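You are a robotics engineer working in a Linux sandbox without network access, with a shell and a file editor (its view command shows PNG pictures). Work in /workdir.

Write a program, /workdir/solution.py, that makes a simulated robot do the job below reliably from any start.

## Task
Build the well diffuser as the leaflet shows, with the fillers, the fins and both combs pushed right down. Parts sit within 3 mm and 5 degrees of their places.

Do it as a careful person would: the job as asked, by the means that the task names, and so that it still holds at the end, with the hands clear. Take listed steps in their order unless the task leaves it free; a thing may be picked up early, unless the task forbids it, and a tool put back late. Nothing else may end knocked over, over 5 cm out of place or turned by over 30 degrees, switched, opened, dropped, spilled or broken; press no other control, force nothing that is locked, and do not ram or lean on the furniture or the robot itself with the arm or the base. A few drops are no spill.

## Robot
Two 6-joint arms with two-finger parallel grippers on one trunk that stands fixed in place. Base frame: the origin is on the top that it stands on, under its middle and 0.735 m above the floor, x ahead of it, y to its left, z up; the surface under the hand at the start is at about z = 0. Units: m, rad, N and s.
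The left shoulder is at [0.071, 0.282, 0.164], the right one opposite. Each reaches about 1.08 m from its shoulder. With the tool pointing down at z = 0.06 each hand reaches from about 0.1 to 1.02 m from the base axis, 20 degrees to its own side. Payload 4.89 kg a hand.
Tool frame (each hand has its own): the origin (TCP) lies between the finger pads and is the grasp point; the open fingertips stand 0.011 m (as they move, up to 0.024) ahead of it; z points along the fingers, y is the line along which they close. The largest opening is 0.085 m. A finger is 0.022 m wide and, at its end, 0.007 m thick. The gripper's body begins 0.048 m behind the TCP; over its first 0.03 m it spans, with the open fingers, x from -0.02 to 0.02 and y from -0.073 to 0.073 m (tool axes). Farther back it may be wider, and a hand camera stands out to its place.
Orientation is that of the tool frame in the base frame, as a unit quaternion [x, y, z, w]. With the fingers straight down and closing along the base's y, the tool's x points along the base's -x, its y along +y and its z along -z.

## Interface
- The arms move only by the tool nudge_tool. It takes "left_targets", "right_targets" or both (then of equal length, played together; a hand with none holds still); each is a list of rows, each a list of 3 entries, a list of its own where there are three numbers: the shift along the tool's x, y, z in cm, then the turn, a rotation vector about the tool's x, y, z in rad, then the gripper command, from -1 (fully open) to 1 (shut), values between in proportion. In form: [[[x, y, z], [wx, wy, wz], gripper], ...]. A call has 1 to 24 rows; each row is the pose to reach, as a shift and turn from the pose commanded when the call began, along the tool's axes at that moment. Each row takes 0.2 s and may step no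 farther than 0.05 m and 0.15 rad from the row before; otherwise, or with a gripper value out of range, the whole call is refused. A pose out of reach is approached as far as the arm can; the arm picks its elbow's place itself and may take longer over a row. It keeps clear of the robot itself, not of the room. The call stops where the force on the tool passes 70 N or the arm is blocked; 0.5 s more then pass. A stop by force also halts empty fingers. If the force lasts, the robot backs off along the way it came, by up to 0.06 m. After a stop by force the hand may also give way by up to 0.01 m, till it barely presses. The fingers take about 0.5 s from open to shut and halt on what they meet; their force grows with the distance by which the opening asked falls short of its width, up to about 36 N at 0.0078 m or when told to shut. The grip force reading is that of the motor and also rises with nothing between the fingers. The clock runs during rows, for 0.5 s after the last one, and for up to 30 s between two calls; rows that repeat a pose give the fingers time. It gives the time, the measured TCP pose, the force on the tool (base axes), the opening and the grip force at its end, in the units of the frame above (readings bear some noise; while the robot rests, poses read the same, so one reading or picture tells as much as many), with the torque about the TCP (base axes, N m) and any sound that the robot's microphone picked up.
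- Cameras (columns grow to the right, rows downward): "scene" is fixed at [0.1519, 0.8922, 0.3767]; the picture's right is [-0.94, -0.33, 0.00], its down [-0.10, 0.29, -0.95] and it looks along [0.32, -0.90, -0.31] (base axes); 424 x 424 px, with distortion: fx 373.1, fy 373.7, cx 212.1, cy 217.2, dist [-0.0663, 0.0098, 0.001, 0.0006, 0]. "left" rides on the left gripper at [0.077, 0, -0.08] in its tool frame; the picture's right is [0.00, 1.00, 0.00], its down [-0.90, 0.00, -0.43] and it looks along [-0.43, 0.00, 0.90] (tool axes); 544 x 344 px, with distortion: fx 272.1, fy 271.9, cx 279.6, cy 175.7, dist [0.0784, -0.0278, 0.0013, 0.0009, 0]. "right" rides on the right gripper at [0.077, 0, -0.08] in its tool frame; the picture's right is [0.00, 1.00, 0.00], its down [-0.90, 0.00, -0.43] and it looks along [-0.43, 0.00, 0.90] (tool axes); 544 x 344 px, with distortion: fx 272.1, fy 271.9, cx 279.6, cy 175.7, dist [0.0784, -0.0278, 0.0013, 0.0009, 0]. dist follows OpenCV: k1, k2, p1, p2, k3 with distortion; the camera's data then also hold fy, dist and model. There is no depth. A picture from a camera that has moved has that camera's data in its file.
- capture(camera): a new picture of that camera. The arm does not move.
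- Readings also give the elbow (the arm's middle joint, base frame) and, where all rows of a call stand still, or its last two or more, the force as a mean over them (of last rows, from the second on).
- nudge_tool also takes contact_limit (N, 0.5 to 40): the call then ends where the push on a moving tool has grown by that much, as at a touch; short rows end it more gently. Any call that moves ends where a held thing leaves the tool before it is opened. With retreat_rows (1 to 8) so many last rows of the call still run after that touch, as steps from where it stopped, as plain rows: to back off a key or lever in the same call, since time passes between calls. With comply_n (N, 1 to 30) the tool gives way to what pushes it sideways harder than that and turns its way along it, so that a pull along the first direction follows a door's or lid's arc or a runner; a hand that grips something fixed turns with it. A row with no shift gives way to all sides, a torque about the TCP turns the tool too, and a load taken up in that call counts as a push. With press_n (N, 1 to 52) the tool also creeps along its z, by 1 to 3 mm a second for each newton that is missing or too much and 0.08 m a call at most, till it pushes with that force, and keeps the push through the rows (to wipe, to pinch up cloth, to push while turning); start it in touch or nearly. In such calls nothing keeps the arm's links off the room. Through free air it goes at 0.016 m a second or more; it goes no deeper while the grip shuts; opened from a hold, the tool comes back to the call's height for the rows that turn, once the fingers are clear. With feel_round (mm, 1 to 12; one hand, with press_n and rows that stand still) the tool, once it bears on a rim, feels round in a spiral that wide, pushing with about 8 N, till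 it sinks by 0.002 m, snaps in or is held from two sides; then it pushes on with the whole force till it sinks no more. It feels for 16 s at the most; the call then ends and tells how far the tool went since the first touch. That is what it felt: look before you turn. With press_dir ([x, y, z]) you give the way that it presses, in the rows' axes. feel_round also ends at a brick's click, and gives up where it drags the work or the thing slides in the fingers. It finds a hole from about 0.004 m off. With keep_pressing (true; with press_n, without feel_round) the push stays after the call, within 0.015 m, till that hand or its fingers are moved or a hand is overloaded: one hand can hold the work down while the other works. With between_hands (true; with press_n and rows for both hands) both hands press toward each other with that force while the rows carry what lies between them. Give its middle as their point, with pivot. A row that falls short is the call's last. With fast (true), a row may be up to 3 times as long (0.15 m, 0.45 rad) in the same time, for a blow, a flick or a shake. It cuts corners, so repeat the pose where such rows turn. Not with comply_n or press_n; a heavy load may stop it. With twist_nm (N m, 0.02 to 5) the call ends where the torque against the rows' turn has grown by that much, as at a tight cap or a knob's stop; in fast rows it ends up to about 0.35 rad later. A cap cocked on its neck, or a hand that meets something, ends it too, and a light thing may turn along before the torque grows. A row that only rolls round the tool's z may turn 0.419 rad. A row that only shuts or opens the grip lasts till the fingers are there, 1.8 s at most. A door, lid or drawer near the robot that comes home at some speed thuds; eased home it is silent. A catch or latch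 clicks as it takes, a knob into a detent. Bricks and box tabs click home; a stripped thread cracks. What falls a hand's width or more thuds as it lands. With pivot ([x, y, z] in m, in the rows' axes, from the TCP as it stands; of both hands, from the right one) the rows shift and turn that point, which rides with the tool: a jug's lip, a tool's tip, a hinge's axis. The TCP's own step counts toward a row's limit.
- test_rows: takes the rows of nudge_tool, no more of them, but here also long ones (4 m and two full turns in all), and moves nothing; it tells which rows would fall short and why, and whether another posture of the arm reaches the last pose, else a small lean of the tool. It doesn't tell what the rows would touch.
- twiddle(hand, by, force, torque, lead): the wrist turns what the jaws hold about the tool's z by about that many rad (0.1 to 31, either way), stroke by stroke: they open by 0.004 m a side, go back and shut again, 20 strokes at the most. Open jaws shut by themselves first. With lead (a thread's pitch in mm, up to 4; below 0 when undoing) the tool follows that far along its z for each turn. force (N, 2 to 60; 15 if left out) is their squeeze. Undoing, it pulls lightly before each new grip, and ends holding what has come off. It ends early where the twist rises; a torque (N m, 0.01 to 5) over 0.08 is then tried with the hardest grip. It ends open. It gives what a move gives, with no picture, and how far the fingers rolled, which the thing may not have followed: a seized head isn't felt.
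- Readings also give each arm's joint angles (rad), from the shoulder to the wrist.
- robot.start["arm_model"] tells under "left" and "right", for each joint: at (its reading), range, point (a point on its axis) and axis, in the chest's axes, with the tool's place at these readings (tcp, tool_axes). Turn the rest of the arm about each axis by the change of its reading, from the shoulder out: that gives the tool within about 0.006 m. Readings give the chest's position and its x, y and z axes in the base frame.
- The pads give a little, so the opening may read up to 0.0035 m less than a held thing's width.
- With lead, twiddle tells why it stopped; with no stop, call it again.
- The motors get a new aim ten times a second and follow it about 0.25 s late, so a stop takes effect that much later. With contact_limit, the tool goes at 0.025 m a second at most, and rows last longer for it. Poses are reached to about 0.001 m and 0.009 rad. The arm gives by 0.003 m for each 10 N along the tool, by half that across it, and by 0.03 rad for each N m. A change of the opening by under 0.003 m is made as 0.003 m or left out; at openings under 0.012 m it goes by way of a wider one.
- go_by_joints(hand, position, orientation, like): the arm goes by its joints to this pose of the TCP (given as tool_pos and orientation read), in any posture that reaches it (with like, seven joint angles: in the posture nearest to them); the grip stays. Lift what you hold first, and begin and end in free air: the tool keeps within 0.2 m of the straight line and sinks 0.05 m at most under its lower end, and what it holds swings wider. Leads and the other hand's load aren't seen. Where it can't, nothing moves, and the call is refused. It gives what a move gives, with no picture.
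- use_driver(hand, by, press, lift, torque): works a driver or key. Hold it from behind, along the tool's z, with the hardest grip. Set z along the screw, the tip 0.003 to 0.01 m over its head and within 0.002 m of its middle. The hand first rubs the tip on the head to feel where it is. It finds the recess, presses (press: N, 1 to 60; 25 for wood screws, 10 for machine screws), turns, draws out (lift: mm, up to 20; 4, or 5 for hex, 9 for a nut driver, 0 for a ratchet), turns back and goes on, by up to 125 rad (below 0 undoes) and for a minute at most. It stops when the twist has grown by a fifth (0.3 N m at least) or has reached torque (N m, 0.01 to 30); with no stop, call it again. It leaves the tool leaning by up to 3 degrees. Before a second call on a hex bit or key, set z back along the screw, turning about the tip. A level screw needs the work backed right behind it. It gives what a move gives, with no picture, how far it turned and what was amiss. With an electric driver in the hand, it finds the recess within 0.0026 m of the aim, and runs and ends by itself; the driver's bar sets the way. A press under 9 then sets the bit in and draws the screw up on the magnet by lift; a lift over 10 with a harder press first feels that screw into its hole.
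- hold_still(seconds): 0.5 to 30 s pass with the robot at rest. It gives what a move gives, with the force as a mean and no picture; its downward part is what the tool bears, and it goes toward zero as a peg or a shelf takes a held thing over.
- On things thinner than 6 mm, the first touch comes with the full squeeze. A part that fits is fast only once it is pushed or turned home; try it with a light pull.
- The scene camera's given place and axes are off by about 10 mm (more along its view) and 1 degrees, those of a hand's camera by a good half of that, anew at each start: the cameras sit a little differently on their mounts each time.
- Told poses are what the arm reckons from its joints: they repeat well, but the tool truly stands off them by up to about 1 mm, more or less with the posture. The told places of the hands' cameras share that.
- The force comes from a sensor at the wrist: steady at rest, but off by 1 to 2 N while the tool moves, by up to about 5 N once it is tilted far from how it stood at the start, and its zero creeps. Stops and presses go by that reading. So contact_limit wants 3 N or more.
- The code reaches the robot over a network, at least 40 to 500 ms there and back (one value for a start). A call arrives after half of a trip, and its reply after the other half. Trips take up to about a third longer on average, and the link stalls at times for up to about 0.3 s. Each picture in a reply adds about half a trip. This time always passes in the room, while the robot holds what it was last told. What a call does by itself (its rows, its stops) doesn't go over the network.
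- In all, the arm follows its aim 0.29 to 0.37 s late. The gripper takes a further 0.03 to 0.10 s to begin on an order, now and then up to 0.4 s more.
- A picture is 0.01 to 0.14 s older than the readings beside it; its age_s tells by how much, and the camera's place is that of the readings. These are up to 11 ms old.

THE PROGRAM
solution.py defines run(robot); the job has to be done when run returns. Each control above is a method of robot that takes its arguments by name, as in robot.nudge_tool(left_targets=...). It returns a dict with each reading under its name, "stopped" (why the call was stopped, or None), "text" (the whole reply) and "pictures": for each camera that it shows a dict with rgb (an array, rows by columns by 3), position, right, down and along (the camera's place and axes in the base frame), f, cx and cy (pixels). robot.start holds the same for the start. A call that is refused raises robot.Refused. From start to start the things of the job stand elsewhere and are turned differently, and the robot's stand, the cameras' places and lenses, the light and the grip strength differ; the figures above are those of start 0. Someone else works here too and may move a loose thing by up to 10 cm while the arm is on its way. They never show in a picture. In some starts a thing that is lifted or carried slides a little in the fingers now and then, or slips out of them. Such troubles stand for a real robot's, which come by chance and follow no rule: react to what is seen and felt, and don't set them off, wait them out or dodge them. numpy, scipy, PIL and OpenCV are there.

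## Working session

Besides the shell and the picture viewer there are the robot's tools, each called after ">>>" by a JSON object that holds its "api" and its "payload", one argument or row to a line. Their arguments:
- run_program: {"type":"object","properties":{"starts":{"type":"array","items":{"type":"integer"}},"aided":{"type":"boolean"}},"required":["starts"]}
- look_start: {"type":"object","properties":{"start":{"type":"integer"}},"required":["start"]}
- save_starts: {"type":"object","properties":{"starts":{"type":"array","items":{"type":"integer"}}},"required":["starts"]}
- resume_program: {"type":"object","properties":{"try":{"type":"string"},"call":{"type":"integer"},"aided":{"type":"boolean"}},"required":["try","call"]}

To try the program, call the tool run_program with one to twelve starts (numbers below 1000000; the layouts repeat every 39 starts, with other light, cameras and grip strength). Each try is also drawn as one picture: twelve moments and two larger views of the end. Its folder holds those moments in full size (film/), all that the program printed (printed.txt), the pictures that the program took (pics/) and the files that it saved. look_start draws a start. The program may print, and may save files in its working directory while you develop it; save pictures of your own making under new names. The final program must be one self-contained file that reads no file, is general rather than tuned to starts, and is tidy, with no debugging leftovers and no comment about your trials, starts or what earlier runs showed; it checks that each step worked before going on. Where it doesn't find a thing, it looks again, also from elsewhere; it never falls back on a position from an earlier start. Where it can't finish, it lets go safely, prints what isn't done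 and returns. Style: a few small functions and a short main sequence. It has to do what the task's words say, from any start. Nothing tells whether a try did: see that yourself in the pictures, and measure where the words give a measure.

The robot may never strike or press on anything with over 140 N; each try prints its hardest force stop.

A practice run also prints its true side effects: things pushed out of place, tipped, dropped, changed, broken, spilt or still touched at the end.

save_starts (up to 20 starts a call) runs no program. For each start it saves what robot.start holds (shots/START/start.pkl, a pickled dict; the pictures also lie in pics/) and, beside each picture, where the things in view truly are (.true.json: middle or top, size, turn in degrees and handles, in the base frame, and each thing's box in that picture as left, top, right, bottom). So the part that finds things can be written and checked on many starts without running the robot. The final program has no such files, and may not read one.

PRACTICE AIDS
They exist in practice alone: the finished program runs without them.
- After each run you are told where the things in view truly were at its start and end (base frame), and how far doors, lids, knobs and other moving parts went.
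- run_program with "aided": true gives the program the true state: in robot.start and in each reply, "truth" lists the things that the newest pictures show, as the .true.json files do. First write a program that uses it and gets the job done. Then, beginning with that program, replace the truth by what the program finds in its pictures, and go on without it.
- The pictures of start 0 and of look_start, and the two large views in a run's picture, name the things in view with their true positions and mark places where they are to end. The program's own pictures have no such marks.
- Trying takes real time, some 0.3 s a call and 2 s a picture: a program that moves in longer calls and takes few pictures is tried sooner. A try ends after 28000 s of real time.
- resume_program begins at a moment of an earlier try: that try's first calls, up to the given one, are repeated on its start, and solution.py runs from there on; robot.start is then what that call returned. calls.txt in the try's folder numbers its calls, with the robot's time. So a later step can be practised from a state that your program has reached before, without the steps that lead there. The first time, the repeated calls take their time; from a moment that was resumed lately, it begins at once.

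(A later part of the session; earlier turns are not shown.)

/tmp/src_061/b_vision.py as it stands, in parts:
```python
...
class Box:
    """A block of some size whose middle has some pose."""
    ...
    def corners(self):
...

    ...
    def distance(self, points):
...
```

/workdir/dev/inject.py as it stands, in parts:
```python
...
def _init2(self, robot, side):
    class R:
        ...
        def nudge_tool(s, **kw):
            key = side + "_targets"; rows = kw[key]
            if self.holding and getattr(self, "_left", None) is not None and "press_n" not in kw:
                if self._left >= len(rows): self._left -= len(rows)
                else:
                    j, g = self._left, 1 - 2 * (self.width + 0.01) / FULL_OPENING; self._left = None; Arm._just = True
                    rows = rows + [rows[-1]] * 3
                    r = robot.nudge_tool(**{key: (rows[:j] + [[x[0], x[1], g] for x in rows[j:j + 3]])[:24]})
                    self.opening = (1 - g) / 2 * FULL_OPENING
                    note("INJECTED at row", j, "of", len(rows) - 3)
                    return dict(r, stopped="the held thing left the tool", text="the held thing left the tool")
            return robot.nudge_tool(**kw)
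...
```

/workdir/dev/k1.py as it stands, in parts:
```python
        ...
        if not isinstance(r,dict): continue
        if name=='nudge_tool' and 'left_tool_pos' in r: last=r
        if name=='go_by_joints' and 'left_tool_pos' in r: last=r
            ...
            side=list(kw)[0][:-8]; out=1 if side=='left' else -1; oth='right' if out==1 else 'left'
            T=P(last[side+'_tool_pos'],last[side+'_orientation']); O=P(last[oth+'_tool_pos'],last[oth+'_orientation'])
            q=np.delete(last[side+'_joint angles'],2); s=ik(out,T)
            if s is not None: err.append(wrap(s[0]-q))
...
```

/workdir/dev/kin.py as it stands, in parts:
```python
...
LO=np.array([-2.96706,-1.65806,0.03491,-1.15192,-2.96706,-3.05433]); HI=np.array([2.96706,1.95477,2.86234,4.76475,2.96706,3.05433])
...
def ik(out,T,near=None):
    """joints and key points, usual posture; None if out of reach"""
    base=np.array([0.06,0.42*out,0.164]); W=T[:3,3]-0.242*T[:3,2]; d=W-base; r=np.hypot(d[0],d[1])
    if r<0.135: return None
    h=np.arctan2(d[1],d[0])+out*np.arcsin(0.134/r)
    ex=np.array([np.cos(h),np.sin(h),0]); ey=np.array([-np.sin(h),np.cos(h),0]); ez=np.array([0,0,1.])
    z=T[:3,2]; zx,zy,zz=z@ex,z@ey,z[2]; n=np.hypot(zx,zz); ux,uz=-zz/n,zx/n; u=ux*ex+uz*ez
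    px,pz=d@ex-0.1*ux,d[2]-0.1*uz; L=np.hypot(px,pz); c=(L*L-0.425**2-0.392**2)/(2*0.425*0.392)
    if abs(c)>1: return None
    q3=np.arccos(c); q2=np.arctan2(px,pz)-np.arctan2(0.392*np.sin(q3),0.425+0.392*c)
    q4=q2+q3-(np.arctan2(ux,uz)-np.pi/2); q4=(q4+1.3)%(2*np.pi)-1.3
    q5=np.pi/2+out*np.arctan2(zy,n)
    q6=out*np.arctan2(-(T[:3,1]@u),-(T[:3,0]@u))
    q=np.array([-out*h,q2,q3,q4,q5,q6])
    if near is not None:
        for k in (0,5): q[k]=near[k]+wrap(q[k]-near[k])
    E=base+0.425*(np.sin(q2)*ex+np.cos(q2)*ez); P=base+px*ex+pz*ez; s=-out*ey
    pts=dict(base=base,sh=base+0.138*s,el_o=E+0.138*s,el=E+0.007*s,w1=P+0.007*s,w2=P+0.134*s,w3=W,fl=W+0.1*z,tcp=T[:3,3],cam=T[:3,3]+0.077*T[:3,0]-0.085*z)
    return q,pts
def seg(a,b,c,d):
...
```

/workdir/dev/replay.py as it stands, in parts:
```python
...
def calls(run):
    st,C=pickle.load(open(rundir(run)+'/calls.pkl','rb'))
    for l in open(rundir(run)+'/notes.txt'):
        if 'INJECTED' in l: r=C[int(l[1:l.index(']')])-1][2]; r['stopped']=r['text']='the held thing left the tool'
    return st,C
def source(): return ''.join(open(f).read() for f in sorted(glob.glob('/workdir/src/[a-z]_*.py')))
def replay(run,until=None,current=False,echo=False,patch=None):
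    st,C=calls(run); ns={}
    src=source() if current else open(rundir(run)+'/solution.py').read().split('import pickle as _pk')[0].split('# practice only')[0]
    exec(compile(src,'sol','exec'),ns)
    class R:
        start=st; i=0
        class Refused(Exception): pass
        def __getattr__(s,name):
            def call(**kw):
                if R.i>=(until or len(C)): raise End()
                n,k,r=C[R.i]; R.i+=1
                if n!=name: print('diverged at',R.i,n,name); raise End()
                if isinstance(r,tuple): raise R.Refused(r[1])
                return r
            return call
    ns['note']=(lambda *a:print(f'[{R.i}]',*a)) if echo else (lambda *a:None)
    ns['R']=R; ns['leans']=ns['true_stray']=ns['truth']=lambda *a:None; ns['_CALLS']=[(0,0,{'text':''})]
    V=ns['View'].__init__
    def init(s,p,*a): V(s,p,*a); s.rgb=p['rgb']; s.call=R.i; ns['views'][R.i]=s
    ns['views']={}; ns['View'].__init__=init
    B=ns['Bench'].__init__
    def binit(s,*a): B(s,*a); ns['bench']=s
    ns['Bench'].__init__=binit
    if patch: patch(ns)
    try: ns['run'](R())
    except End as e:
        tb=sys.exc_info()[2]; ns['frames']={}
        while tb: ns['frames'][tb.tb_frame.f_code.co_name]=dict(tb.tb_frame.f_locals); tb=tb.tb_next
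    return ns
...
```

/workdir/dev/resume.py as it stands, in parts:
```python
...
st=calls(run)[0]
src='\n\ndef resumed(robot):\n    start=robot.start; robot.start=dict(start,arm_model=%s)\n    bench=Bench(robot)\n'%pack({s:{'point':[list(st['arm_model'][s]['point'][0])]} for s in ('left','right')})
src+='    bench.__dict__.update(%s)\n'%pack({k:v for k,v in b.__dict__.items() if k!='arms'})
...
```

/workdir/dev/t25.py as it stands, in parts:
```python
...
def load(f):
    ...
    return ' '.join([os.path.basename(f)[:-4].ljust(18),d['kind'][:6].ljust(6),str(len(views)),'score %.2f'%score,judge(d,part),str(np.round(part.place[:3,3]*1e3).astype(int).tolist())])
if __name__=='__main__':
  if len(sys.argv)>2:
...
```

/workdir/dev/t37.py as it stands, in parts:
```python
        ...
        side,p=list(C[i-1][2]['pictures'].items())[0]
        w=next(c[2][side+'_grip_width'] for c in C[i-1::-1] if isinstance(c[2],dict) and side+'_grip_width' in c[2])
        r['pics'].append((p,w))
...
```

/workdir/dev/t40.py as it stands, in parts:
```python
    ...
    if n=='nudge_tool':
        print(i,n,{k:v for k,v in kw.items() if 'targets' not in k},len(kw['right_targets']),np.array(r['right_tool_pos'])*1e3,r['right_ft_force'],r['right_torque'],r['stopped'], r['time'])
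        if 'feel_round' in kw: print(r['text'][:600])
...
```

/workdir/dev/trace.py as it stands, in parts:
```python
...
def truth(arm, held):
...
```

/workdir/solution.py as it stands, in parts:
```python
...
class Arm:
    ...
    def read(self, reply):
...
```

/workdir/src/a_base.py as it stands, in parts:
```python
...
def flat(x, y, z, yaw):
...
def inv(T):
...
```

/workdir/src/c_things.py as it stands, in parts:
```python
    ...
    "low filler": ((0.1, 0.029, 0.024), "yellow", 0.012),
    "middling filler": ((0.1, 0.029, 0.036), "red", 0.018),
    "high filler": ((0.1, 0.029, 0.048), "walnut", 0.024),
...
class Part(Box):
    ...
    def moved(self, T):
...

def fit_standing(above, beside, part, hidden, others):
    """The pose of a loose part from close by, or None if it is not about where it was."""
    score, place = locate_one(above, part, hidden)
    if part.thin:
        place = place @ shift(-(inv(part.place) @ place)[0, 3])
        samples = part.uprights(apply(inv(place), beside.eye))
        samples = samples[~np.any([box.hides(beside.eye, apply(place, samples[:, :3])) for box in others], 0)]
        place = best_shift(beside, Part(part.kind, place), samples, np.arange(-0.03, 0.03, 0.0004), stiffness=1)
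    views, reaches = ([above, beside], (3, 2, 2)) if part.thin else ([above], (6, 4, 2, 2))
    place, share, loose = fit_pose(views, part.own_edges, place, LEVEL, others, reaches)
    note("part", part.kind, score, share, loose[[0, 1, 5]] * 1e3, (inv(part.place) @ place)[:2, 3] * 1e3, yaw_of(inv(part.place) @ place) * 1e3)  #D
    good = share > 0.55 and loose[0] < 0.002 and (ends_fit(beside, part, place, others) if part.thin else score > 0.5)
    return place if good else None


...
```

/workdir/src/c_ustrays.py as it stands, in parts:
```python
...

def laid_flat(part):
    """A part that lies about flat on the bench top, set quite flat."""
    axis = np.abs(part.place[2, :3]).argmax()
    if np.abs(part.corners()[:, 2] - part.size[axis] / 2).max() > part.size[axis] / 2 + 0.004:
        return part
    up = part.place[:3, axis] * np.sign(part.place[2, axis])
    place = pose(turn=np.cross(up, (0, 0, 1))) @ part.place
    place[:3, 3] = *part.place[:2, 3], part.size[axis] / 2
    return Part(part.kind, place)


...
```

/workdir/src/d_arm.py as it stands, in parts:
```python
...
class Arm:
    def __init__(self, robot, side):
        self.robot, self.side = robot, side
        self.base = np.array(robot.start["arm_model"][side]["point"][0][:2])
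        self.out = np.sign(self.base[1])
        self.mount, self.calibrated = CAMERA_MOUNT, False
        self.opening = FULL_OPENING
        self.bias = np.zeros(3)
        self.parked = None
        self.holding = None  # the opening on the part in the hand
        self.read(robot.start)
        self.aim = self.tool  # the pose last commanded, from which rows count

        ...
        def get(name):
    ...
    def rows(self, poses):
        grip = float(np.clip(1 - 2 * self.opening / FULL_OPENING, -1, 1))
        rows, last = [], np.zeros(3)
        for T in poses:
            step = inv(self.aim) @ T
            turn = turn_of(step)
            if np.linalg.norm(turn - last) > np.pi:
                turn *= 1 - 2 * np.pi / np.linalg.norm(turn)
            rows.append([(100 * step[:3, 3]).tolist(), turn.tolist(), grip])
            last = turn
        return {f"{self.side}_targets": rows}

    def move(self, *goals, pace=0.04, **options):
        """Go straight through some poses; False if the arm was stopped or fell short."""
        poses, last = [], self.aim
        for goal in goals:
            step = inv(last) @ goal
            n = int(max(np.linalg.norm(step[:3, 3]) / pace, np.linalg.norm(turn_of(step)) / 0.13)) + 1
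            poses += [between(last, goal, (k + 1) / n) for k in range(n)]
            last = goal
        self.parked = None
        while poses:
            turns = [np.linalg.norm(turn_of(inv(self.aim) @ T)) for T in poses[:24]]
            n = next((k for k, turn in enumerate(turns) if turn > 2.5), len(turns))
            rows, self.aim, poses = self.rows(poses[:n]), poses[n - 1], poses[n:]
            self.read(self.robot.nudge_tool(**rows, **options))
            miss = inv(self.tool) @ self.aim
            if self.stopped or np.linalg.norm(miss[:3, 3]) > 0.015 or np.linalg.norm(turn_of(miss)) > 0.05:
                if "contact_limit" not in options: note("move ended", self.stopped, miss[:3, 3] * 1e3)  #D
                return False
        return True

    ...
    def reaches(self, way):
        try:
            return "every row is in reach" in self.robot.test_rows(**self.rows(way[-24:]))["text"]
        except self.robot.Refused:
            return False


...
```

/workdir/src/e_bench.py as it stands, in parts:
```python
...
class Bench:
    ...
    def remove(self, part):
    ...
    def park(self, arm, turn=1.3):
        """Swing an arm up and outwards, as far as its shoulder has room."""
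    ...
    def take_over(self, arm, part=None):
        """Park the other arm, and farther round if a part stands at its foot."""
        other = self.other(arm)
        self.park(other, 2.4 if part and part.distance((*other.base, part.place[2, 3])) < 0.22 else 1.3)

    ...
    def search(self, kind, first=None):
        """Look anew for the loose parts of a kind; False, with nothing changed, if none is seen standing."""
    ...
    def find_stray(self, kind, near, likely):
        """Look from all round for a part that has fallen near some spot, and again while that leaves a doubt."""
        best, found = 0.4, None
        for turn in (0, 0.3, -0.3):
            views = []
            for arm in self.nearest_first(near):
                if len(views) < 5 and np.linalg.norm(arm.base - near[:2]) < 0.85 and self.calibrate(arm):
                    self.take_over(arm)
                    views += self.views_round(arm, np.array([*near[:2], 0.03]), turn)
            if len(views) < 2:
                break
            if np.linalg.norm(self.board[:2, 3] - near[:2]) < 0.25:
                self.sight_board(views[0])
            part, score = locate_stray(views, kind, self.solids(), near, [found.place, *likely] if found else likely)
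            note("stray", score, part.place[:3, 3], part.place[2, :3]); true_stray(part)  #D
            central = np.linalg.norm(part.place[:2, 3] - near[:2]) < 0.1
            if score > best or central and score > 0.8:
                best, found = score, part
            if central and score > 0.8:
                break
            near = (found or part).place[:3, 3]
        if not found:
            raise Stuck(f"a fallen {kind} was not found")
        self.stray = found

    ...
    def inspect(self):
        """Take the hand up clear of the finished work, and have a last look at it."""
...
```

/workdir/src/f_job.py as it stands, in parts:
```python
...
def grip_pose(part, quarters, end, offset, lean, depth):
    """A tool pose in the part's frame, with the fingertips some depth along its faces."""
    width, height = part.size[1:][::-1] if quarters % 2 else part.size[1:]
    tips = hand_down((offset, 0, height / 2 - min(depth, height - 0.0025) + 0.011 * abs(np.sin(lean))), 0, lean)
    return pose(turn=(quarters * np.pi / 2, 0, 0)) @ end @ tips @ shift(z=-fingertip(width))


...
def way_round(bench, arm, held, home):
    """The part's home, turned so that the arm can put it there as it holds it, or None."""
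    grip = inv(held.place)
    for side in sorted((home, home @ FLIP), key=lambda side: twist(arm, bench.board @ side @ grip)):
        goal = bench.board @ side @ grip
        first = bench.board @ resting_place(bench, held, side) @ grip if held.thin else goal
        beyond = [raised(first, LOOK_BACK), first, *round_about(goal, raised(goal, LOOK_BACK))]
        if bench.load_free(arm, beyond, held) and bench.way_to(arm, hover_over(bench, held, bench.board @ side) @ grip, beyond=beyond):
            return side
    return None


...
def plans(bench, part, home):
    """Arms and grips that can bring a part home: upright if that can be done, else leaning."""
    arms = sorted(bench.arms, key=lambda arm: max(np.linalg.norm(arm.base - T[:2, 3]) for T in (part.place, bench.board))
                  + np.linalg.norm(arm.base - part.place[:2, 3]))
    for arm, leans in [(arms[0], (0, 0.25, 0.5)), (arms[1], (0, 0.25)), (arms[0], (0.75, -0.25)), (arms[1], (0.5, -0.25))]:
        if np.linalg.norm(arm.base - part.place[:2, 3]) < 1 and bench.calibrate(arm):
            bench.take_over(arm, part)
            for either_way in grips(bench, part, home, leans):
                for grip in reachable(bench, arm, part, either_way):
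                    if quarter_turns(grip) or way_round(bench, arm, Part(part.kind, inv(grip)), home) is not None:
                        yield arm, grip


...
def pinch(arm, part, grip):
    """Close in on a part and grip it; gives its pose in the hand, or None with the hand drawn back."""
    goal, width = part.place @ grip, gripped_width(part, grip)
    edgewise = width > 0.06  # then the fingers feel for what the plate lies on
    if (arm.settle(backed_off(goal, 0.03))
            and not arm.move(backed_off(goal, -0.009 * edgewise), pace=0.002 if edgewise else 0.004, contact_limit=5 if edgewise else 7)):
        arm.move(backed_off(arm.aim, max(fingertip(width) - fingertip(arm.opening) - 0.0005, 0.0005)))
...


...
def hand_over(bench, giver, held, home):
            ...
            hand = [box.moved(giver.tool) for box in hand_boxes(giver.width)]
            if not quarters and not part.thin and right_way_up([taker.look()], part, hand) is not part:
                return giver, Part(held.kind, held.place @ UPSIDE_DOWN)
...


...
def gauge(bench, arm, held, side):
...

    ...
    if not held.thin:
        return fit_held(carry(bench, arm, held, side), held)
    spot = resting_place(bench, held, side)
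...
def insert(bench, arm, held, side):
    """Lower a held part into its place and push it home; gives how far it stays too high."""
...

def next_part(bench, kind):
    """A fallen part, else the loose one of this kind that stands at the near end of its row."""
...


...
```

```bash
cd /workdir/dev; cat > k2.py <<'EOF'
import pickle,re,numpy as np
from kin import *
D=pickle.load(open('reach.pkl','rb'))
rng=np.random.default_rng(0)
MOV=[('el','w1'),('w1','w2'),('w2','w3'),('w3','fl'),('fl','tcp'),('cam','cam'),('sh','el_o')]
def feats(out,T):
    s=ik(out,T)
    if s is None: return None
    q,p=s; b=p['base']
    FIX={'col':(b*(1,1,0),b),'shl':(b,p['sh']),'up':(p['sh'],p['el_o']),'fore':(p['el'],p['w1']),'mast':(np.zeros(3),np.array([0,0,1.])),'ocol':(b*(1,-1,0),b*(1,-1,1))}
    f={}
    for m in MOV:
        for k,(c,d) in FIX.items():
            if m[0]=='sh' and k not in('mast','ocol') or k=='fore' and m[0] in('el','w1','w2'): continue
            if m[0]=='el' and k=='up': continue
            f[m[0]+'-'+k]=seg(p[m[0]],p[m[1]],c,d)
    return f,q
pos=[];neg=[]
for out,T,O,rows,k,why,text in D:
    if not why and rng.random()<0.5 or 'body' in why:
        for R in (rows[:k-1] if k else rows)[-8:]:
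            f=feats(out,R)
            if f: pos.append(f)
    if 'body' in why:
        f=feats(out,rows[k-1]); short=float(re.search(r'short by ([\d.]+)',text).group(1))
        if f: neg.append((*f,short,rows[k-1][:3,3],out))
pickle.dump((pos,neg),open('feat.pkl','wb'))
keys=list(pos[0][0]); X=np.array([[f[k] for k in keys] for f,_ in pos]); Y=np.array([[n[0][k] for k in keys] for n in neg])
lo=np.percentile(X,0.02,axis=0); left=np.ones(len(Y),bool); print(len(X),len(Y))
for _ in range(10):
    gain=((Y<lo)&left[:,None]).sum(0); j=gain.argmax()
    if not gain[j]: break
    print(keys[j],lo[j].round(4),X[:,j].min().round(4),gain[j]); left&=~(Y[:,j]<lo[j])
print('unexplained',left.sum())
for i in np.flatnonzero(left)[::max(left.sum()//15,1)]:
    j=np.argsort(Y[i]-lo)[:3]; print(neg[i][2],neg[i][3].round(2),neg[i][4],neg[i][1].round(2),[(keys[k],round(float(Y[i,k]-lo[k]),3)) for k in j])
EOF
time python3 k2.py
```

```text
46938 1485
el-col 0.1511 0.1478 542
cam-up 0.1 0.0961 260
w3-shl 0.1577 0.1536 175
sh-ocol 0.5313 0.4884 65
w3-ocol 0.1532 0.1447 62
w3-col 0.2011 0.1907 22
fl-up 0.1137 0.1025 18
cam-shl 0.0935 0.087 11
w1-ocol 0.2602 0.2559 10
sh-mast 0.064 0.0492 7
unexplained 313
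0.007 [0.26 0.26 0.02] 1 [ 0.14 -0.28  2.78  2.49  1.57 -3.04] [('w2-col', 0.0), ('w1-up', 0.0), ('w2-up', 0.0)]
0.044 [ 0.12 -0.59  0.12] -1 [-2.07 -1.04  2.65  1.62  1.57  1.07] [('w3-up', 0.002), ('w3-shl', 0.002), ('w3-col', 0.007)]
0.008 [0.19 0.24 0.09] 1 [ 0.28 -0.75  2.7   1.95  1.57  0.27] [('cam-up', 0.002), ('cam-shl', 0.009), ('w3-fore', 0.022)]
0.012 [0.26 0.32 0.09] 1 [-0.2  -0.75  2.71  1.96  1.57 -0.25] [('cam-up', 0.002), ('cam-shl', 0.005), ('w2-col', 0.022)]
0.174 [-0.08 -0.21  0.2 ] -1 [ 2.07 -0.16  2.12  1.34  2.04 -0.57] [('w3-fore', 0.011), ('fl-fore', 0.016), ('cam-fore', 0.023)]
0.003 [ 0.21 -0.24  0.04] -1 [ 0.28 -0.47  2.77  2.3   1.57  0.17] [('w2-col', 0.001), ('w1-up', 0.002), ('w2-up', 0.002)]
0.005 [0.27 0.37 0.09] 1 [-0.43 -0.77  2.71  1.94  1.57 -0.38] [('cam-up', 0.003), ('cam-shl', 0.005), ('cam-col', 0.021)]
0.032 [0.28 0.44 0.18] 1 [-0.78 -0.86  2.49  1.63  1.57  1.94] [('w3-fore', 0.022), ('fl-fore', 0.049), ('sh-mast', 0.055)]
0.038 [-0.03 -0.11  0.28] -1 [ 1.62 -0.2   1.89  1.31  1.82 -0.56] [('w3-fore', 0.019), ('fl-fore', 0.032), ('fl-mast', 0.033)]
0.018 [ 0.22 -0.32  0.04] -1 [-0.14 -0.51  2.71  1.95  1.63 -0.22] [('cam-up', 0.001), ('cam-shl', 0.003), ('cam-col', 0.021)]
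0.017 [ 0.18 -0.25  0.03] -1 [ 0.23 -0.45  2.72  2.02  1.54  0.13] [('cam-up', 0.004), ('cam-shl', 0.011), ('w2-col', 0.018)]
0.041 [ 0.12 -0.6   0.12] -1 [-2.06 -1.03  2.65  1.62  1.57  1.07] [('w3-up', 0.003), ('w3-shl', 0.003), ('w3-col', 0.008)]
0.056 [ 0.09 -0.24  0.13] -1 [ 0.56 -1.05  2.63  1.58  1.57 -1.94] [('w3-up', 0.005), ('w3-shl', 0.005), ('fl-up', 0.009)]
0.006 [ 0.24 -0.28  0.08] -1 [ 0.01 -0.68  2.71  2.02  1.57  0.19] [('cam-up', 0.007), ('cam-shl', 0.013), ('w2-col', 0.019)]
0.007 [0.27 0.34 0.08] 1 [-0.26 -0.73  2.71  1.98  1.57 -0.07] [('cam-up', 0.001), ('cam-shl', 0.007), ('w3-fore', 0.022)]
0.049 [ 0.26 -0.47  0.13] -1 [-0.95 -0.92  2.61  1.7   1.57  1.81] [('sh-mast', 0.006), ('w3-fore', 0.022), ('sh-ocol', 0.025)]
real	1m1.585s
user	1m0.115s
sys	0m1.185s
```

```bash
cd /workdir/dev; cat > k3.py <<'EOF'
import glob,os,pickle,re,sys,numpy as np
from replay import *
L={}
for d in sorted(glob.glob('/workdir/runs/0[5-7]*'),reverse=True):
    if not os.path.exists(d+'/calls.pkl'): continue
    s=int(d.split('start')[1].split('_')[0]); k=s%39
    if k in L or k%2!=int(sys.argv[1]): continue
    src=open(d+'/solution.py').read()
    if 'def resumed' in src: continue
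    l=[x for x in open(d+'/notes.txt') if '==' in x]
    if not l: continue
    n=int(l[0][1:l[0].index(']')])
    try: ns=replay(os.path.basename(d),until=n)
    except Exception as e: print(d,e); continue
    b=ns['bench']
    if b.board is None or len(b.loose)!=15: print(d,'skip',len(b.loose)); continue
    L[k]=dict(board=b.board,loose=[(p.kind,p.place) for p in b.loose],stands={k:(v.size,v.place) for k,v in b.stands.items()})
pickle.dump(L,open(f'lay{sys.argv[1]}.pkl','wb')); print(sorted(L))
EOF
(python3 k3.py 0 & python3 k3.py 1; wait) 2>&1 | tail
cat > k4.py <<'EOF'
import pickle,numpy as np
pos,neg=pickle.load(open('feat.pkl','rb'))
keys=list(pos[0][0]); X=np.array([[f[k] for k in keys] for f,_ in pos]); Y=np.array([[n[0][k] for k in keys] for n in neg])
use=['el-col','cam-up','w3-shl','w3-ocol','fl-up','cam-shl','w3-up','w2-col','sh-mast','cam-col','fl-col','fl-mast','w3-mast','cam-fore','w1-ocol','w1-up','cam-mast','fl-shl']
J=[keys.index(k) for k in use]; X=X[:,J]; Y=Y[:,J]; t=X.min(0)
def cost(t): return 0.5*(X<t).any(1).sum()+(~(Y<t).any(1)).sum()
for _ in range(3):
    for j in range(len(t)):
        c=[(cost(np.where(np.arange(len(t))==j,v,t)),v) for v in X[:,j].min()+np.arange(0,0.04,0.001)]
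        t[j]=min(c)[1]
print(dict(zip(use,t.round(3).tolist())),(X<t).any(1).sum(),(~(Y<t).any(1)).sum(),(Y<t).sum(0))
EOF
python3 k4.py
```

```text
[0, 2, 4, 6, 8, 10, 12, 14, 16, 18, 20, 22, 24, 28, 30, 32, 34, 36, 38]
[1, 3, 5, 7, 9, 11, 13, 15, 17, 19, 21, 23, 25, 27, 29, 31, 33, 35, 37]
{'el-col': 0.151, 'cam-up': 0.105, 'w3-shl': 0.164, 'w3-ocol': 0.151, 'fl-up': 0.111, 'cam-shl': 0.087, 'w3-up': 0.154, 'w2-col': 0.199, 'sh-mast': 0.063, 'cam-col': 0.119, 'fl-col': 0.134, 'fl-mast': 0.045, 'w3-mast': 0.016, 'cam-fore': 0.103, 'w1-ocol': 0.26, 'w1-up': 0.136, 'cam-mast': 0.033, 'fl-shl': 0.102} 145 176 [538 402 507  54  44 170 228 438  40  39  21   3   2   0  26 438   2  32]
```

```bash
cd /workdir/dev; cat > fake.py <<'EOF'
"""Kinematic stand-in: planning logic only, perception replaced by the truth."""
import pickle,glob,sys,math,traceback,numpy as np
from scipy.spatial.transform import Rotation as Ro
from kin import ik,LO,HI
np.set_printoptions(precision=3,suppress=True,linewidth=200)
LAY={**pickle.load(open('/workdir/dev/lay0.pkl','rb')),**pickle.load(open('/workdir/dev/lay1.pkl','rb'))}
def segs(a,b,c,d):
    u,v,w=b-a,d-c,a-c; A=(u*u).sum(1)+1e-12;B=(u*v).sum(1);C=(v*v).sum(1)+1e-12;D=(u*w).sum(1);E=(v*w).sum(1)
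    s=np.clip((B*E-C*D)/(A*C-B*B+1e-14),0,1); t=np.clip((B*s+E)/C,0,1); s=np.clip((B*t-D)/A,0,1)
    return np.linalg.norm(w+s[:,None]*u-t[:,None]*v,axis=1)
N=['base','sh','el_o','el','w1','w2','w3','fl','tcp','cam','foot','m0','m1','o0','o1']; I={k:i for i,k in enumerate(N)}
S=dict(el=('el','w1'),w1=('w1','w2'),w2=('w2','w3'),w3=('w3','fl'),fl=('fl','tcp'),cam=('cam','cam'),sh=('sh','el_o'),up=('sh','el_o'),col=('foot','base'),shl=('base','sh'),fore=('el','w1'),mast=('m0','m1'),ocol=('o0','o1'))
TH={'el-col':0.151,'cam-up':0.105,'w3-shl':0.164,'w3-ocol':0.151,'fl-up':0.111,'cam-shl':0.087,'w3-up':0.154,'w2-col':0.199,'sh-mast':0.063,'cam-col':0.119,'fl-col':0.134,'fl-mast':0.06,'w3-mast':0.07,'cam-fore':0.103,'w1-ocol':0.24,'w1-up':0.136,'cam-mast':0.05,'fl-shl':0.102}
IDX=np.array([[I[p] for s in k.split('-') for p in S[s]] for k in TH]); THV=np.array(list(TH.values())); THK=list(TH)
RAD=dict(shl=.062,up=.06,el=.05,w1=.045,w2=.045,w3=.045,fl=.02,cam=.025)
PAIR=np.array([[I[p] for p in S[a]+S[b]] for a in RAD for b in RAD]); PR=np.array([RAD[a]+RAD[b]+0.015 for a in RAD for b in RAD])
def points(out,p):
    return np.array([p[k] for k in N[:10]]+[p['base']*(1,1,0),(0,0,0),(0,0,1),p['base']*(1,-1,0),p['base']*(1,-1,1)])
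def source(): return ''.join(open(f).read() for f in sorted(glob.glob('/workdir/src/[a-z]_*.py')))
class Fail(BaseException): pass
class World:
    class Refused(Exception): pass
    def __init__(s,ns,seed,echo=False,margin=0.0):
        s.ns,s.rng,s.echo,s.n,s.log,s.margin=ns,np.random.default_rng(seed),echo,0,[],margin
        s.T={};s.q={};s.P={};s.w={'left':.085,'right':.085};s.held={};s.drop_in=None;s.drops=0;s.hits=[];s.moves=0
        s.start={'arm_model':{k:{'point':[[0.06,0.42*o,0]]} for k,o in(('left',1),('right',-1))}}
        for k,o in(('left',1),('right',-1)):
            s.place(k,ns['hand_down']((0.35,0.8*o,0.42),1.3*o))
        s.start.update(s.reply())
    def note(s,*a):
        s.log.append(' '.join([f'[{s.n}]']+[str(x) if not isinstance(x,float) else '%.3g'%x for x in a]))
        if s.echo: print(s.log[-1])
    def place(s,k,T):
        o=1 if k=='left' else -1; q,p=ik(o,T); s.T[k],s.q[k],s.P[k]=T,q,points(o,p)
    def reply(s,stopped=None,text=''):
        r={'stopped':stopped,'text':text+(stopped or '')}
        for k in s.T:
            r.update({k+'_tool_pos':s.T[k][:3,3],k+'_orientation':Ro.from_matrix(s.T[k][:3,:3]).as_quat(),k+'_ft_force':np.zeros(3),k+'_torque':np.zeros(3),k+'_grip_width':s.w[k],k+'_joint angles':np.insert(s.q[k],2,0)})
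        return r
    def check(s,k,T,q):
        o=1 if k=='left' else -1; r=ik(o,T,q)
        if r is None: return 'too far',None,None
        bad=(r[0]<LO)|(r[0]>HI)
        if bad.any(): return 'joint %d'%(bad.argmax()+1),None,None
        if np.abs(r[0]-q).max()>1.5: return 'jump',None,None
        P=points(o,r[1]); d=segs(*(P[IDX[:,j]] for j in range(4)))-THV-s.margin
        if d.min()<0: return 'body '+THK[d.argmin()],None,None
        O=s.P['right' if o==1 else 'left']; d=segs(P[PAIR[:,0]],P[PAIR[:,1]],O[PAIR[:,2]],O[PAIR[:,3]])-PR
        if d.min()<0: return 'other arm',None,None
        return None,r[0],P
    def poses(s,kw):
        key=next(k for k in kw if k.endswith('_targets')); k=key[:-8]
        if len(kw[key])>24: raise s.Refused('too many')
        return k,[s.T[k]@s.ns['pose'](np.array(a)/100,b) for a,b,_ in kw[key]],kw[key]
    def test_rows(s,**kw):
        s.n+=1; k,poses,rows=s.poses(kw); last,q=s.T[k],s.q[k]; ns=s.ns
        for i,T in enumerate(poses):
            D=np.linalg.inv(last)@T; t=ns['turn_of'](D); n=int(max(np.linalg.norm(D[:3,3])/0.04,np.linalg.norm(t)/0.2))+1
            for j in range(1,n+1):
                why,q,_=s.check(k,T if j==n else ns['between'](last,T,j/n),q)
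                if why:
                    s.note('  test',k,'row',i+1,'of',len(poses),why); return {'text':'would fall short '+why}
            last=T
        return {'text':'every row is in reach'}
    def nudge_tool(s,**kw):
        s.n+=1; s.moves+=1; k,poses,rows=s.poses(kw); last=s.T[k]
        if s.n>2500: raise Fail('too many calls')
        s.fingers(k,(1-rows[0][2])/2*0.085)
        for T in poses:
            D=np.linalg.inv(last)@T
            if np.linalg.norm(D[:3,3])>0.0501 or np.linalg.norm(s.ns['turn_of'](D))>0.1501 and np.linalg.norm(s.ns['turn_of'](D)[:2])>1e-6: raise s.Refused('step')
            why,q,P=s.check(k,T,s.q[k])
            if why: s.note('  MOVE SHORT',k,why,T[:3,3]); return s.reply(None,'out of reach')
            if 'contact_limit' in kw and T[2,3]<last[2,3] and k in s.held and s.held[k][0].moved(T@s.held[k][1]@np.linalg.inv(s.held[k][0].place)).corners()[:,2].min()<-0.001:
                return s.reply('the force changed')
            s.T[k],s.q[k],s.P[k]=T,q,P; last=T
            if k in s.held:
                part,G=s.held[k]; part.place=T@G
                if s.drop_in is not None and len(s.held)==1 and part.corners()[:,2].min()>0.03 and 'contact_limit' not in kw:
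                    s.drop_in-=1
                    if s.drop_in<0:
                        s.drop_in=None; del s.held[k]; s.w[k]=0; s.fall(part,0.03); s.drops+=1
                        return s.reply('the held thing left the tool')
            if 'contact_limit' not in kw: s.collide(k)
        return s.reply()
    def collide(s,k):
        ns=s.ns; T=s.T[k]; mine=[h[0] for h in s.held.values()]
        pts=ns['apply'](T,[(0,y*(s.w[k]/2+.004),z) for y in(-1,1) for z in(.015,-.01)]+[(0,-.07,-.06),(0,.07,-.06),(.09,0,-.075)])
        for b in s.things():
            if b in mine or b.distance(T[:3,3])>0.25: continue
            core=ns['Box'](b.size-0.003,b.place)
            if (core.distance(pts)==0).any(): s.hit('hand',k,b)
            if k in s.held and isinstance(b,ns['Part']) and {b.kind,mine[0].kind}!={'fin','comb'}:
                p=s.held[k][0]
                if (core.distance(ns['apply'](p.place,ns['LATTICE']*(p.size-0.003)))==0).any(): s.hit('load',k,b)
        for name,r in(('w1',.055),('w2',.055),('w3',.05)):
            if s.P[k][I[name],2]<0.16 and (s.P[k][I[name],2]<r or any(b.distance(s.P[k][I[name]])<r for b in s.things() if b not in mine)): s.hit(name,k,None)
    def hit(s,what,k,b):
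        h=(what,getattr(b,'kind','box'))
        if h not in s.hits: s.hits.append(h); s.note('HIT',what,k,h[1],s.T[k][:3,3])
    def things(s): return [s.ns['BOARD'].moved(s.board),*s.parts,*s.stands.values()]
    def fingers(s,k,opening):
        ns=s.ns; T=s.T[k]
        if k in s.held:
            if opening>s.w[k]+0.001:
                part=s.held.pop(k)[0]; s.w[k]=opening
                if not any(h[0] is part for h in s.held.values()): s.release(part)
            return
        for part in s.parts if opening<0.001 and s.w[k]>0.001 else ():
            G=np.linalg.inv(T)@part.place; w=np.abs(G[1,:3])@part.size
            if part.distance(ns['apply'](T,[(0,0,z) for z in(0,0.005,0.01,0.015,.02)])).min()<0.002 and w<s.w[k]+0.002 and abs(G[1,3])<0.006:
                s.held[k]=(part,G); s.w[k]=w; return
        s.w[k]=opening
    def is_home(s,part):
        return any(kind==part.kind and np.linalg.norm((s.board@h-part.place)[:3,3])<0.004 and part.place[2,2]>0.99 for kind,h in s.ns['LEAFLET'])
    def release(s,part):
        if s.is_home(part): return
        low=part.corners()[:,2].min(); s.note('RELEASED',part.kind,part.place[:3,3],'low',low)
        if part.thin and part.place[2,2]>0.99 and part.kind in s.stands and s.stands[part.kind].distance(part.place[:3,3]*(1,1,0))<0.001 and low<0.012: s.stray=part; return
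        ax=np.abs(part.place[2,:3]).argmax()
        if low<0.004 and (not part.thin or ax==1):
            part.place=s.ns['laid_flat'](part).place; s.stray=part; return
        s.fall(part,0.01)
    def fall(s,part,scatter):
        ns,rng=s.ns,s.rng; at=part.place[:2,3].copy()
        for i in range(300):
            k=rng.choice([1,-1]) if part.thin else rng.choice([0,1,-1,2],p=[.3,.27,.27,.16])
            P=ns['flat'](*(at+rng.normal(size=2)*scatter*rng.choice([1,1,2.5])*(1+i/50)),part.size[1 if k%2 else 2]/2,rng.uniform(-np.pi,np.pi))@ns['pose'](turn=(k*np.pi/2,0,0))
            pts=ns['apply'](P,np.stack(np.meshgrid(np.linspace(-.5,.5,25),*[np.linspace(-.5,.5,7)]*2),-1).reshape(-1,3)*part.size)
            if min(np.linalg.norm(pts[:,:2]-c,axis=1).min()-r for c,r in(((0.06,.42),.085),((0.06,-.42),.085),((0,0),.05)))<0 or (pts[:,0]+0.12*np.abs(pts[:,1])).max()>0.6 or pts[:,0].min()<-0.05: continue
            others=[b for b in s.things() if b is not part]; under=[b for b in others if b.distance(pts).min()<0.001]
            if under:
                if rng.random()>0.3: continue
                top=max(b.height for b in others+ns['dowels'](s.board) if b.distance(pts*(1,1,0)+(0,0,b.place[2,3])).min()<0.001)
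                tops=[b for b in others if abs(b.height-top)<0.002]
                sup=pts[np.any([b.distance(pts*(1,1,0)+(0,0,b.place[2,3]))<0.002 for b in tops],0)] if tops else []
                if len(sup)<10: continue
                loc=ns['apply'](np.linalg.inv(P),sup); flatax=[0,2 if k%2 else 1]
                if not all(loc[:,a].min()<-0.005 and loc[:,a].max()>0.005 for a in flatax): continue
                P[2,3]+=top
            part.place=P; s.stray=part; s.note('FELL',part.kind,P[:3,3],'quarter',k,'yaw',float(np.arctan2(P[1,0],P[0,0]))); return
        raise Fail('no place to fall')
def namespace(src=None):
    ns={}; exec(compile(src or source(),'sol','exec'),ns); return ns
def stub(ns,W):
    Part,Arm,Bench=ns['Part'],ns['Arm'],ns['Bench']; rng=W.rng
    ns['note']=lambda *a:W.note(*a) if a[0] in('==','DROPPED','stray','move ended','drag','NB') else None
    ns['leans']=ns['true_stray']=ns['truth']=lambda *a:None
    class V:
        def __init__(s,arm): s.tool,s.mount=arm.tool,arm.mount
    Arm.look=lambda a:V(a)
    def push(a,force,stroke=None,**o):
        if stroke is not None:
            a.move(ns['pose'](stroke)@a.aim,contact_limit=5); p=W.stray; p.place=ns['pose'](stroke)@p.place; p.place[2,3]=np.abs(p.place[2,:3])@p.size/2
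            if any(b.distance(ns['apply'](p.place,ns['LATTICE']*p.size)).min()==0 for b in W.things() if b is not p): W.fall(p,0.01)
        return True
    Arm.push=push
    def sight_board(b,view,hidden=()): b.board=W.board@ns['flat'](*rng.normal(size=2)*2e-4,0,0); return True
    Bench.sight_board=sight_board
    Bench.spot_board=lambda b,v:True
    ns['calibrate']=lambda views,board,fitted:(board,1,None)
    def nearest(part): return min((p for p in W.parts if p.kind==part.kind),key=lambda p:np.linalg.norm((p.place-part.place)[:3,3]))
    def fit_standing(above,beside,part,*a):
        p=nearest(part)
        return part.place if np.linalg.norm((p.place-part.place)[:3,3])<0.004 and p.place[2,2]>0.99 else None
    ns['fit_standing']=fit_standing; ns['seated']=lambda a,b,part,o:np.linalg.norm((nearest(part).place-part.place)[:3,3])<0.004
    sits=ns.setdefault('_sits',Bench.sits)
    Bench.sits=lambda b,arm,kind,side:sits(b,arm,kind,side) if kind in('fin','comb') else ns['seated'](0,0,Part(kind,b.board@side),0)
    def spot_parts(b,view,kind): b.loose+=[Part(p.kind,p.place.copy()) for p in W.parts if p.kind==kind and p.place[2,2]>0.99 and not W.is_home(p) and p.corners()[:,2].min()<0.01 and all(h[0] is not p for h in W.held.values())]
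    Bench.spot_parts=spot_parts
    def locate_stray(views,kind,known,near,likely):
        p=getattr(W,'stray',None) or nearest(Part(kind,ns['pose'](near)))
        return (Part(kind,p.place.copy()),1.0) if np.linalg.norm((p.place[:3,3]-near)[:2])<0.25 else (Part(kind,ns['pose'](near)),0)
    ns['locate_stray']=locate_stray; ns['right_way_up']=lambda v,part,h=():part
    ns['fit_held']=ns['fit_end']=lambda view,held:held
    def gauge(bench,arm,held,side):
        spot=ns['resting_place'](bench,held,side) if held.thin else side
        ns['carry'](bench,arm,held,spot)
        if held.thin: arm.move(bench.board@spot@np.linalg.inv(held.place),contact_limit=6)
        return held
    ns['gauge']=gauge
def scene(ns,W,lay,stage,jitter):
    rng=W.rng; L=LAY[lay]; Part,Box,flat=ns['Part'],ns['Box'],ns['flat']
    W.board=L['board']@flat(0,0,0,np.pi*rng.integers(2)); W.stands={k:Box(*v) for k,v in L['stands'].items()}; W.parts=[Part(k,P.copy()) for k,P in L['loose']]
    for _ in range(50 if jitter else 0):  # someone has moved a filler, or the board
        b=rng.choice(6); fill=[p for p in W.parts if not p.thin]; old=W.board if b==5 else fill[b].place
        new=ns['shift'](*rng.uniform(-jitter,jitter,2))@old@flat(0,0,0,rng.normal()*0.3); box=ns['BOARD'].moved(new) if b==5 else Part(fill[b].kind,new)
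        pts=ns['apply'](box.place,np.stack(np.meshgrid(*[np.linspace(-.5,.5,15)]*2,[0]),-1).reshape(-1,3)*box.size)
        others=[x for i,x in enumerate(W.things()) if (i>0 if b==5 else x is not fill[b])]
        if min(x.distance(pts).min() for x in others)>0.015 and min(np.linalg.norm(pts[:,:2]-c,axis=1).min() for c in((0.06,.42),(0.06,-.42)))>0.11 and pts[:,0].min()>0.06 and (pts[:,0]+0.12*np.abs(pts[:,1])).max()<0.58:
            if b==5: W.board=new
            else: fill[b].place=new
            break
    b=ns['Bench'](W); b.board=W.board.copy(); b.stands=dict(W.stands); b.loose=[Part(p.kind,p.place.copy()) for p in W.parts]
    for a in b.arms: a.calibrated=bool(np.linalg.norm(b.board[:2,3]-a.base)<0.85)
    for kind,home in ns['LEAFLET'][:stage]:
        p=ns['next_part'](b,kind); t=next(x for x in W.parts if np.allclose(x.place,p.place)); b.remove(p); t.place=W.board@home; b.fitted.append(Part(kind,home))
    return b
def trial(ns,seed,echo=False,drop=True,jitter=0.0,lay=None,stage=None,count=1):
    W=World(ns,seed,echo); rng=W.rng; stub(ns,W); a,c=rng.choice(sorted(LAY)),rng.choice([0,1,2,3,4,0,1,2,3,4,5,6,7,8,9,10,11,12,13,14,13,14])
    lay=a if lay is None else lay; stage=c if stage is None else stage
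    b=scene(ns,W,lay,stage,jitter); W.drop_in=int(rng.integers(0,25)) if drop else None; W.bench=b; why=None
    try:
        for kind,home in ns['LEAFLET'][stage:stage+count]:
            ns['install'](b,kind,home); b.fitted.append(ns['Part'](kind,home))
        if sum(map(W.is_home,W.parts))!=len(b.fitted): why='not home'
        if len(b.fitted)==15: b.inspect()
        else:
            for arm in b.arms: b.park(arm)
    except (ns['Stuck'],W.Refused,Fail) as e: why=str(e); W.frames=[f.name for f in traceback.extract_tb(e.__traceback__)]
    except Exception as e: why='CRASH '+traceback.format_exc()[-400:]
    W.lay,W.stage,W.why=lay,stage,why
    return W
if __name__=='__main__':
    import collections,multiprocessing as mp
    a,n=int(sys.argv[1]),int(sys.argv[2]); opts=eval('dict(%s)'%(sys.argv[3] if len(sys.argv)>3 else '')); ns=namespace()
    def one(seed):
        W=trial(ns,seed,**opts); return seed,W.lay,W.stage,W.why,W.hits,W.n,sum('MOVE SHORT' in l for l in W.log)
    with mp.get_context('fork').Pool(2) as p: R=p.map(one,range(a,a+n),1)
    G=collections.defaultdict(list)
    for seed,lay,stage,why,hits,calls,short in R:
        if why: G[why.replace('low ','').replace('middling ','').replace('high ','')].append(f'{seed}/{lay}/{stage}')
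        for h in hits: G['HIT %s %s'%h].append(f'{seed}')
        if short: G['(move short)'].append(f'{seed}')
    print('failed',sum(r[3] is not None for r in R),'of',n,'calls',np.percentile([r[5] for r in R],[50,95,100]))
    for k,v in sorted(G.items(),key=lambda x:-len(x[1])): print(len(v),k,' '.join(v[:10]))
EOF
export OMP_NUM_THREADS=1 OPENBLAS_NUM_THREADS=1; time python3 fake.py 0 60 drop=False; time python3 fake.py 0 100
```

```text
failed 1 of 60 calls [34. 47. 50.]
1 CRASH ^^^^^^^^^^
  File "sol", line 1618, in install
  File "sol", line 1383, in drag_clear
  File "/workdir/dev/fake.py", line 154, in push
    a.move(ns['pose'](stroke)@a.aim,contact_limit=5); p=W.stray; p.place=ns['pose'](stroke)@p.place; p.place[2,3]=np.abs(p.place[2,:3])@p.size/2
                                                        ^^^^^^^
AttributeError: 'World' object has no attribute 'stray'
 58/19/1
failed 9 of 100 calls [ 77.5  104.05 109.  ]
9 (move short) 10 14 17 43 51 55 82 83 93
4 HIT hand box 0 10 16 56
2 the right arm cannot make room 31/20/14 83/29/1
2 a comb does not go in 46/19/14 64/19/13
1 HIT hand fin 23
1 a fin does not go in 43/19/9
1 CRASH ^^^^^^^^^^
  File "sol", line 1618, in install
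  File "sol", line 1383, in drag_clear
  File "/workdir/dev/fake.py", line 154, in push
    a.move(ns['pose'](stroke)@a.aim,contact_limit=5); p=W.stray; p.place=ns['pose'](stroke)@p.place; p.place[2,3]=np.abs(p.place[2,:3])@p.size/2
                                                        ^^^^^^^
AttributeError: 'World' object has no attribute 'stray'
 58/19/1
1 the fin is out of reach 69/2/7
1 the filler cannot be handed over 81/2/4
1 a fallen fin was not found 97/5/9
real	0m16.841s
user	0m31.140s
sys	0m0.216s

real	0m57.181s
user	1m50.739s
sys	0m0.176s
```

```bash
cd /workdir/dev; python3 - <<'EOF'
s=open('fake.py').read()
s=s.replace("a.move(ns['pose'](stroke)@a.aim,contact_limit=5); p=W.stray; p.place","p=W.stray=min(W.parts,key=lambda p:p.distance(ns['apply'](a.tool,(0,0,0.008)))); a.move(ns['pose'](stroke)@a.aim,contact_limit=5); p.place")
open('fake.py','w').write(s)
EOF
cat > f1.py <<'EOF'
import sys
from fake import *
ns=namespace(); opts=eval('dict(%s)'%(sys.argv[3] if len(sys.argv)>3 else ''))
for seed in sys.argv[1].split(','):
    W=trial(ns,int(seed),**opts); print('#### seed',seed,'lay',W.lay,'stage',W.stage,'board',W.board[:2,3],'%.2f'%ns['yaw_of'](W.board),W.why,getattr(W,'frames',[])[1:])
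    L=[];last=None
    for l in W.log:
        key=' '.join(w for w in l.split()[1:] if not w.isdigit()) if ' test ' in l else l
        if ' test ' in l and L and ' test ' in L[-1][0]:
            L[-1][1][key[5:]]=L[-1][1].get(key[5:],0)+1
        else: L.append([l,{key[5:]:1}] if ' test ' in l else [l,None])
    for l,d in L[-int(sys.argv[2]):]: print(l.split()[0]+' tests '+str(d).replace(' row of','')[:200] if d else l[:160])
EOF
export OMP_NUM_THREADS=1 OPENBLAS_NUM_THREADS=1; time python3 fake.py 100 700
```

```text
failed 42 of 700 calls [ 78. 108. 214.]
66 (move short) 106 113 125 133 139 147 164 176 196 201
31 HIT hand box 106 166 176 198 203 220 267 316 327 353
7 the right arm cannot make room 164/21/1 195/10/0 278/19/10 406/32/1 451/29/3 519/25/3 658/17/3
6 a fin does not go in 145/19/8 248/19/9 423/19/8 644/19/9 719/19/11 750/19/10
6 the fin is out of reach 160/2/7 426/2/6 527/35/6 581/2/7 685/35/7 694/35/6
5 the fin cannot be handed over 169/35/5 204/29/6 243/35/5 255/6/12 589/18/9
4 the left arm cannot make room 123/0/10 480/30/11 487/22/6 652/20/10
4 a comb does not go in 133/19/14 274/19/14 330/19/14 508/19/13
4 a fallen fin was not found 307/37/8 565/25/5 607/38/9 717/1/7
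2 a fallen filler was not found 127/19/1 490/19/1
1 HIT hand fin 124
1 a fallen comb was not found 206/20/13
1 the filler is out of reach 222/15/3
1 the fin cannot be turned the right way up 543/31/5
1 HIT hand low filler 703
1 a filler does not go in 741/19/4
real	6m27.851s
user	12m40.429s
sys	0m0.275s
```

```bash
cd /workdir/dev; export OMP_NUM_THREADS=1; python3 f1.py 164,195,406,123,480 5; python3 f1.py 160,527,222 5; python3 f1.py 169,204,255,543 4;  python3 f1.py 307,565,127,206 4
```

```text
#### seed 164 lay 21 stage 1 board [0.309 0.016] 0.35 the right arm cannot make room ['install', 'turned_up', 'hand_over', 'take_over', 'park']
[31] stray 1 [ 0.367 -0.066  0.015] [0. 1. 0.]
[32] == low filler right at [ 0.367 -0.066  0.015] grip -1 [0.04  0.029 0.   ] -0.247
[50]   MOVE SHORT right joint 6 [ 0.301 -0.086  0.324]
[50] move ended True [ 0. -0.  0.]
[51] tests {'right joint': 6}
#### seed 195 lay 10 stage 0 board [ 0.307 -0.15 ] 3.08 the right arm cannot make room ['install', 'turned_up', 'hand_over', 'take_over', 'park']
[23] DROPPED low filler [ 0.293 -0.35   0.147]
[41] stray 1 [ 0.254 -0.33   0.015] [ 0. -1.  0.]
[42] tests {'right body cam-up': 4, 'right body w3-shl': 2, 'right too far': 2}
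[53] == low filler left at [ 0.254 -0.33   0.015] grip 1 [ 0.034 -0.027  0.   ] -1.22e-16
[61] tests {'right other arm': 6}
#### seed 406 lay 32 stage 1 board [0.371 0.025] -2.65 the right arm cannot make room ['install', 'turned_up', 'hand_over', 'take_over', 'park']
[32] tests {'right body cam-up': 4, 'right body el-col': 6, 'right body w3-shl': 2}
[44] == low filler right at [ 0.187 -0.241  0.012] grip 2 [-0.04  -0.    -0.021] 0.247
[63]   MOVE SHORT right joint 6 [ 0.3   -0.08   0.318]
[63] move ended True [0. 0. 0.]
[64] tests {'right joint': 6}
#### seed 123 lay 0 stage 10 board [ 0.314 -0.066] -3.10 the left arm cannot make room ['install', 'turned_up', 'hand_over', 'take_over', 'park']
[40] tests {'left body fl-up': 4, 'left body sh-mast': 2}
[51] stray 1 [0.227 0.34  0.002] [ 0. -1.  0.]
[52] tests {'left body cam-up': 10, 'left body w3-shl': 4, 'right body w1-ocol': 10}
[79] == fin right at [0.227 0.34  0.002] grip 1 [-0.03  -0.018  0.   ] -0.247
[87] tests {'left other arm': 6}
#### seed 480 lay 30 stage 11 board [0.213 0.117] 1.57 the left arm cannot make room ['install', 'turned_up', 'hand_over', 'take_over', 'park']
[42] tests {'left body fl-up': 6}
[53] stray 1 [0.241 0.346 0.002] [0. 1. 0.]
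[54] tests {'left body w3-shl': 6, 'left body el-col': 16}
[79] == fin right at [0.241 0.346 0.002] grip -1 [0.034 0.015 0.   ] -1.22e-16
[87] tests {'left other arm': 6}
#### seed 160 lay 2 stage 7 board [0.25  0.112] 0.01 the fin is out of reach ['install']
#### seed 527 lay 35 stage 6 board [0.207 0.041] 1.51 the fin is out of reach ['install']
#### seed 222 lay 15 stage 3 board [0.256 0.029] 2.81 the middling filler is out of reach ['install', 'drag_clear']
[3] tests {'right body w3-shl': 10, 'left body w1-ocol': 20, 'left body w3-ocol': 18, 'left too far': 8, 'right body el-col': 2, 'right body w3-mast': 2, 'right body cam-up': 2, 'right body fl-up': 67, 'right j
#### seed 169 lay 35 stage 5 board [0.207 0.041] -1.64 the fin cannot be handed over ['install', 'turned_up', 'hand_over']
[28] FELL fin [ 0.436 -0.052  0.002] quarter 1 yaw -1.86
[28] DROPPED fin [ 0.371 -0.092  0.235]
[48] stray 1 [ 0.436 -0.052  0.002] [0. 1. 0.]
[49] == fin right at [ 0.436 -0.052  0.002] grip -1 [0.034 0.015 0.   ] -1.22e-16
#### seed 204 lay 29 stage 6 board [0.223 0.04 ] -0.73 the fin cannot be handed over ['install', 'turned_up', 'hand_over']
[52] stray 1 [0.215 0.286 0.002] [ 0. -1.  0.]
[53] tests {'left body el-col': 6}
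[59] == fin left at [0.215 0.286 0.002] grip 1 [ 0.007 -0.019  0.   ] -0.479
[69] tests {'right other arm': 2}
#### seed 255 lay 6 stage 12 board [0.311 0.12 ] -2.84 the fin cannot be handed over ['install', 'turned_up', 'hand_over']
[51] stray 1 [0.177 0.279 0.002] [ 0. -1.  0.]
[52] tests {'left body el-col': 14, 'left body w3-shl': 6}
[72] == fin left at [0.177 0.279 0.002] grip 1 [ 0.041 -0.019  0.   ] -0.479
[82] tests {'right joint': 4}
#### seed 543 lay 31 stage 5 board [0.315 0.115] 0.48 the fin cannot be turned the right way up ['install', 'turned_up', 'hand_over', 'hold_out']
[54] stray 1 [0.031 0.136 0.002] [ 0. -1.  0.]
[55] tests {'left body el-col': 2}
[57] == fin left at [0.031 0.136 0.002] grip 1 [ 0.034 -0.015 -0.   ] -1.22e-16
[64] tests {'left body cam-mast': 6}
#### seed 307 lay 37 stage 8 board [0.22 0.02] 2.96 a fallen fin was not found ['install', 'find_stray']
[17] DROPPED fin [0.256 0.084 0.202]
[35] stray 0 [0.256 0.084 0.252] [0. 0. 1.]
[52] stray 0 [0.256 0.084 0.252] [0. 0. 1.]
[69] stray 0 [0.256 0.084 0.252] [0. 0. 1.]
#### seed 565 lay 25 stage 5 board [0.236 0.053] 0.40 a fallen fin was not found ['install', 'find_stray']
[43] tests {'left body w3-mast': 3, 'left body cam-mast': 1}
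[50] stray 0 [0.129 0.026 0.208] [0. 0. 1.]
[59] tests {'left body w3-mast': 4}
[66] stray 0 [0.129 0.026 0.208] [0. 0. 1.]
#### seed 127 lay 19 stage 1 board [ 0.344 -0.522] -1.58 a fallen low filler was not found ['install', 'find_stray']
[5] drag [-74.832 -50.001   0.   ] [-0. -0.  1.] [  0.  -0. -15.] [0. 0. 0.]
#### seed 206 lay 20 stage 13 board [0.311 0.107] -0.05 a fallen comb was not found ['install', 'find_stray']
[17] DROPPED comb [ 0.332 -0.239  0.202]
[36] stray 0 [ 0.332 -0.239  0.252] [0. 0. 1.]
[53] stray 0 [ 0.332 -0.239  0.252] [0. 0. 1.]
[70] stray 0 [ 0.332 -0.239  0.252] [0. 0. 1.]
```

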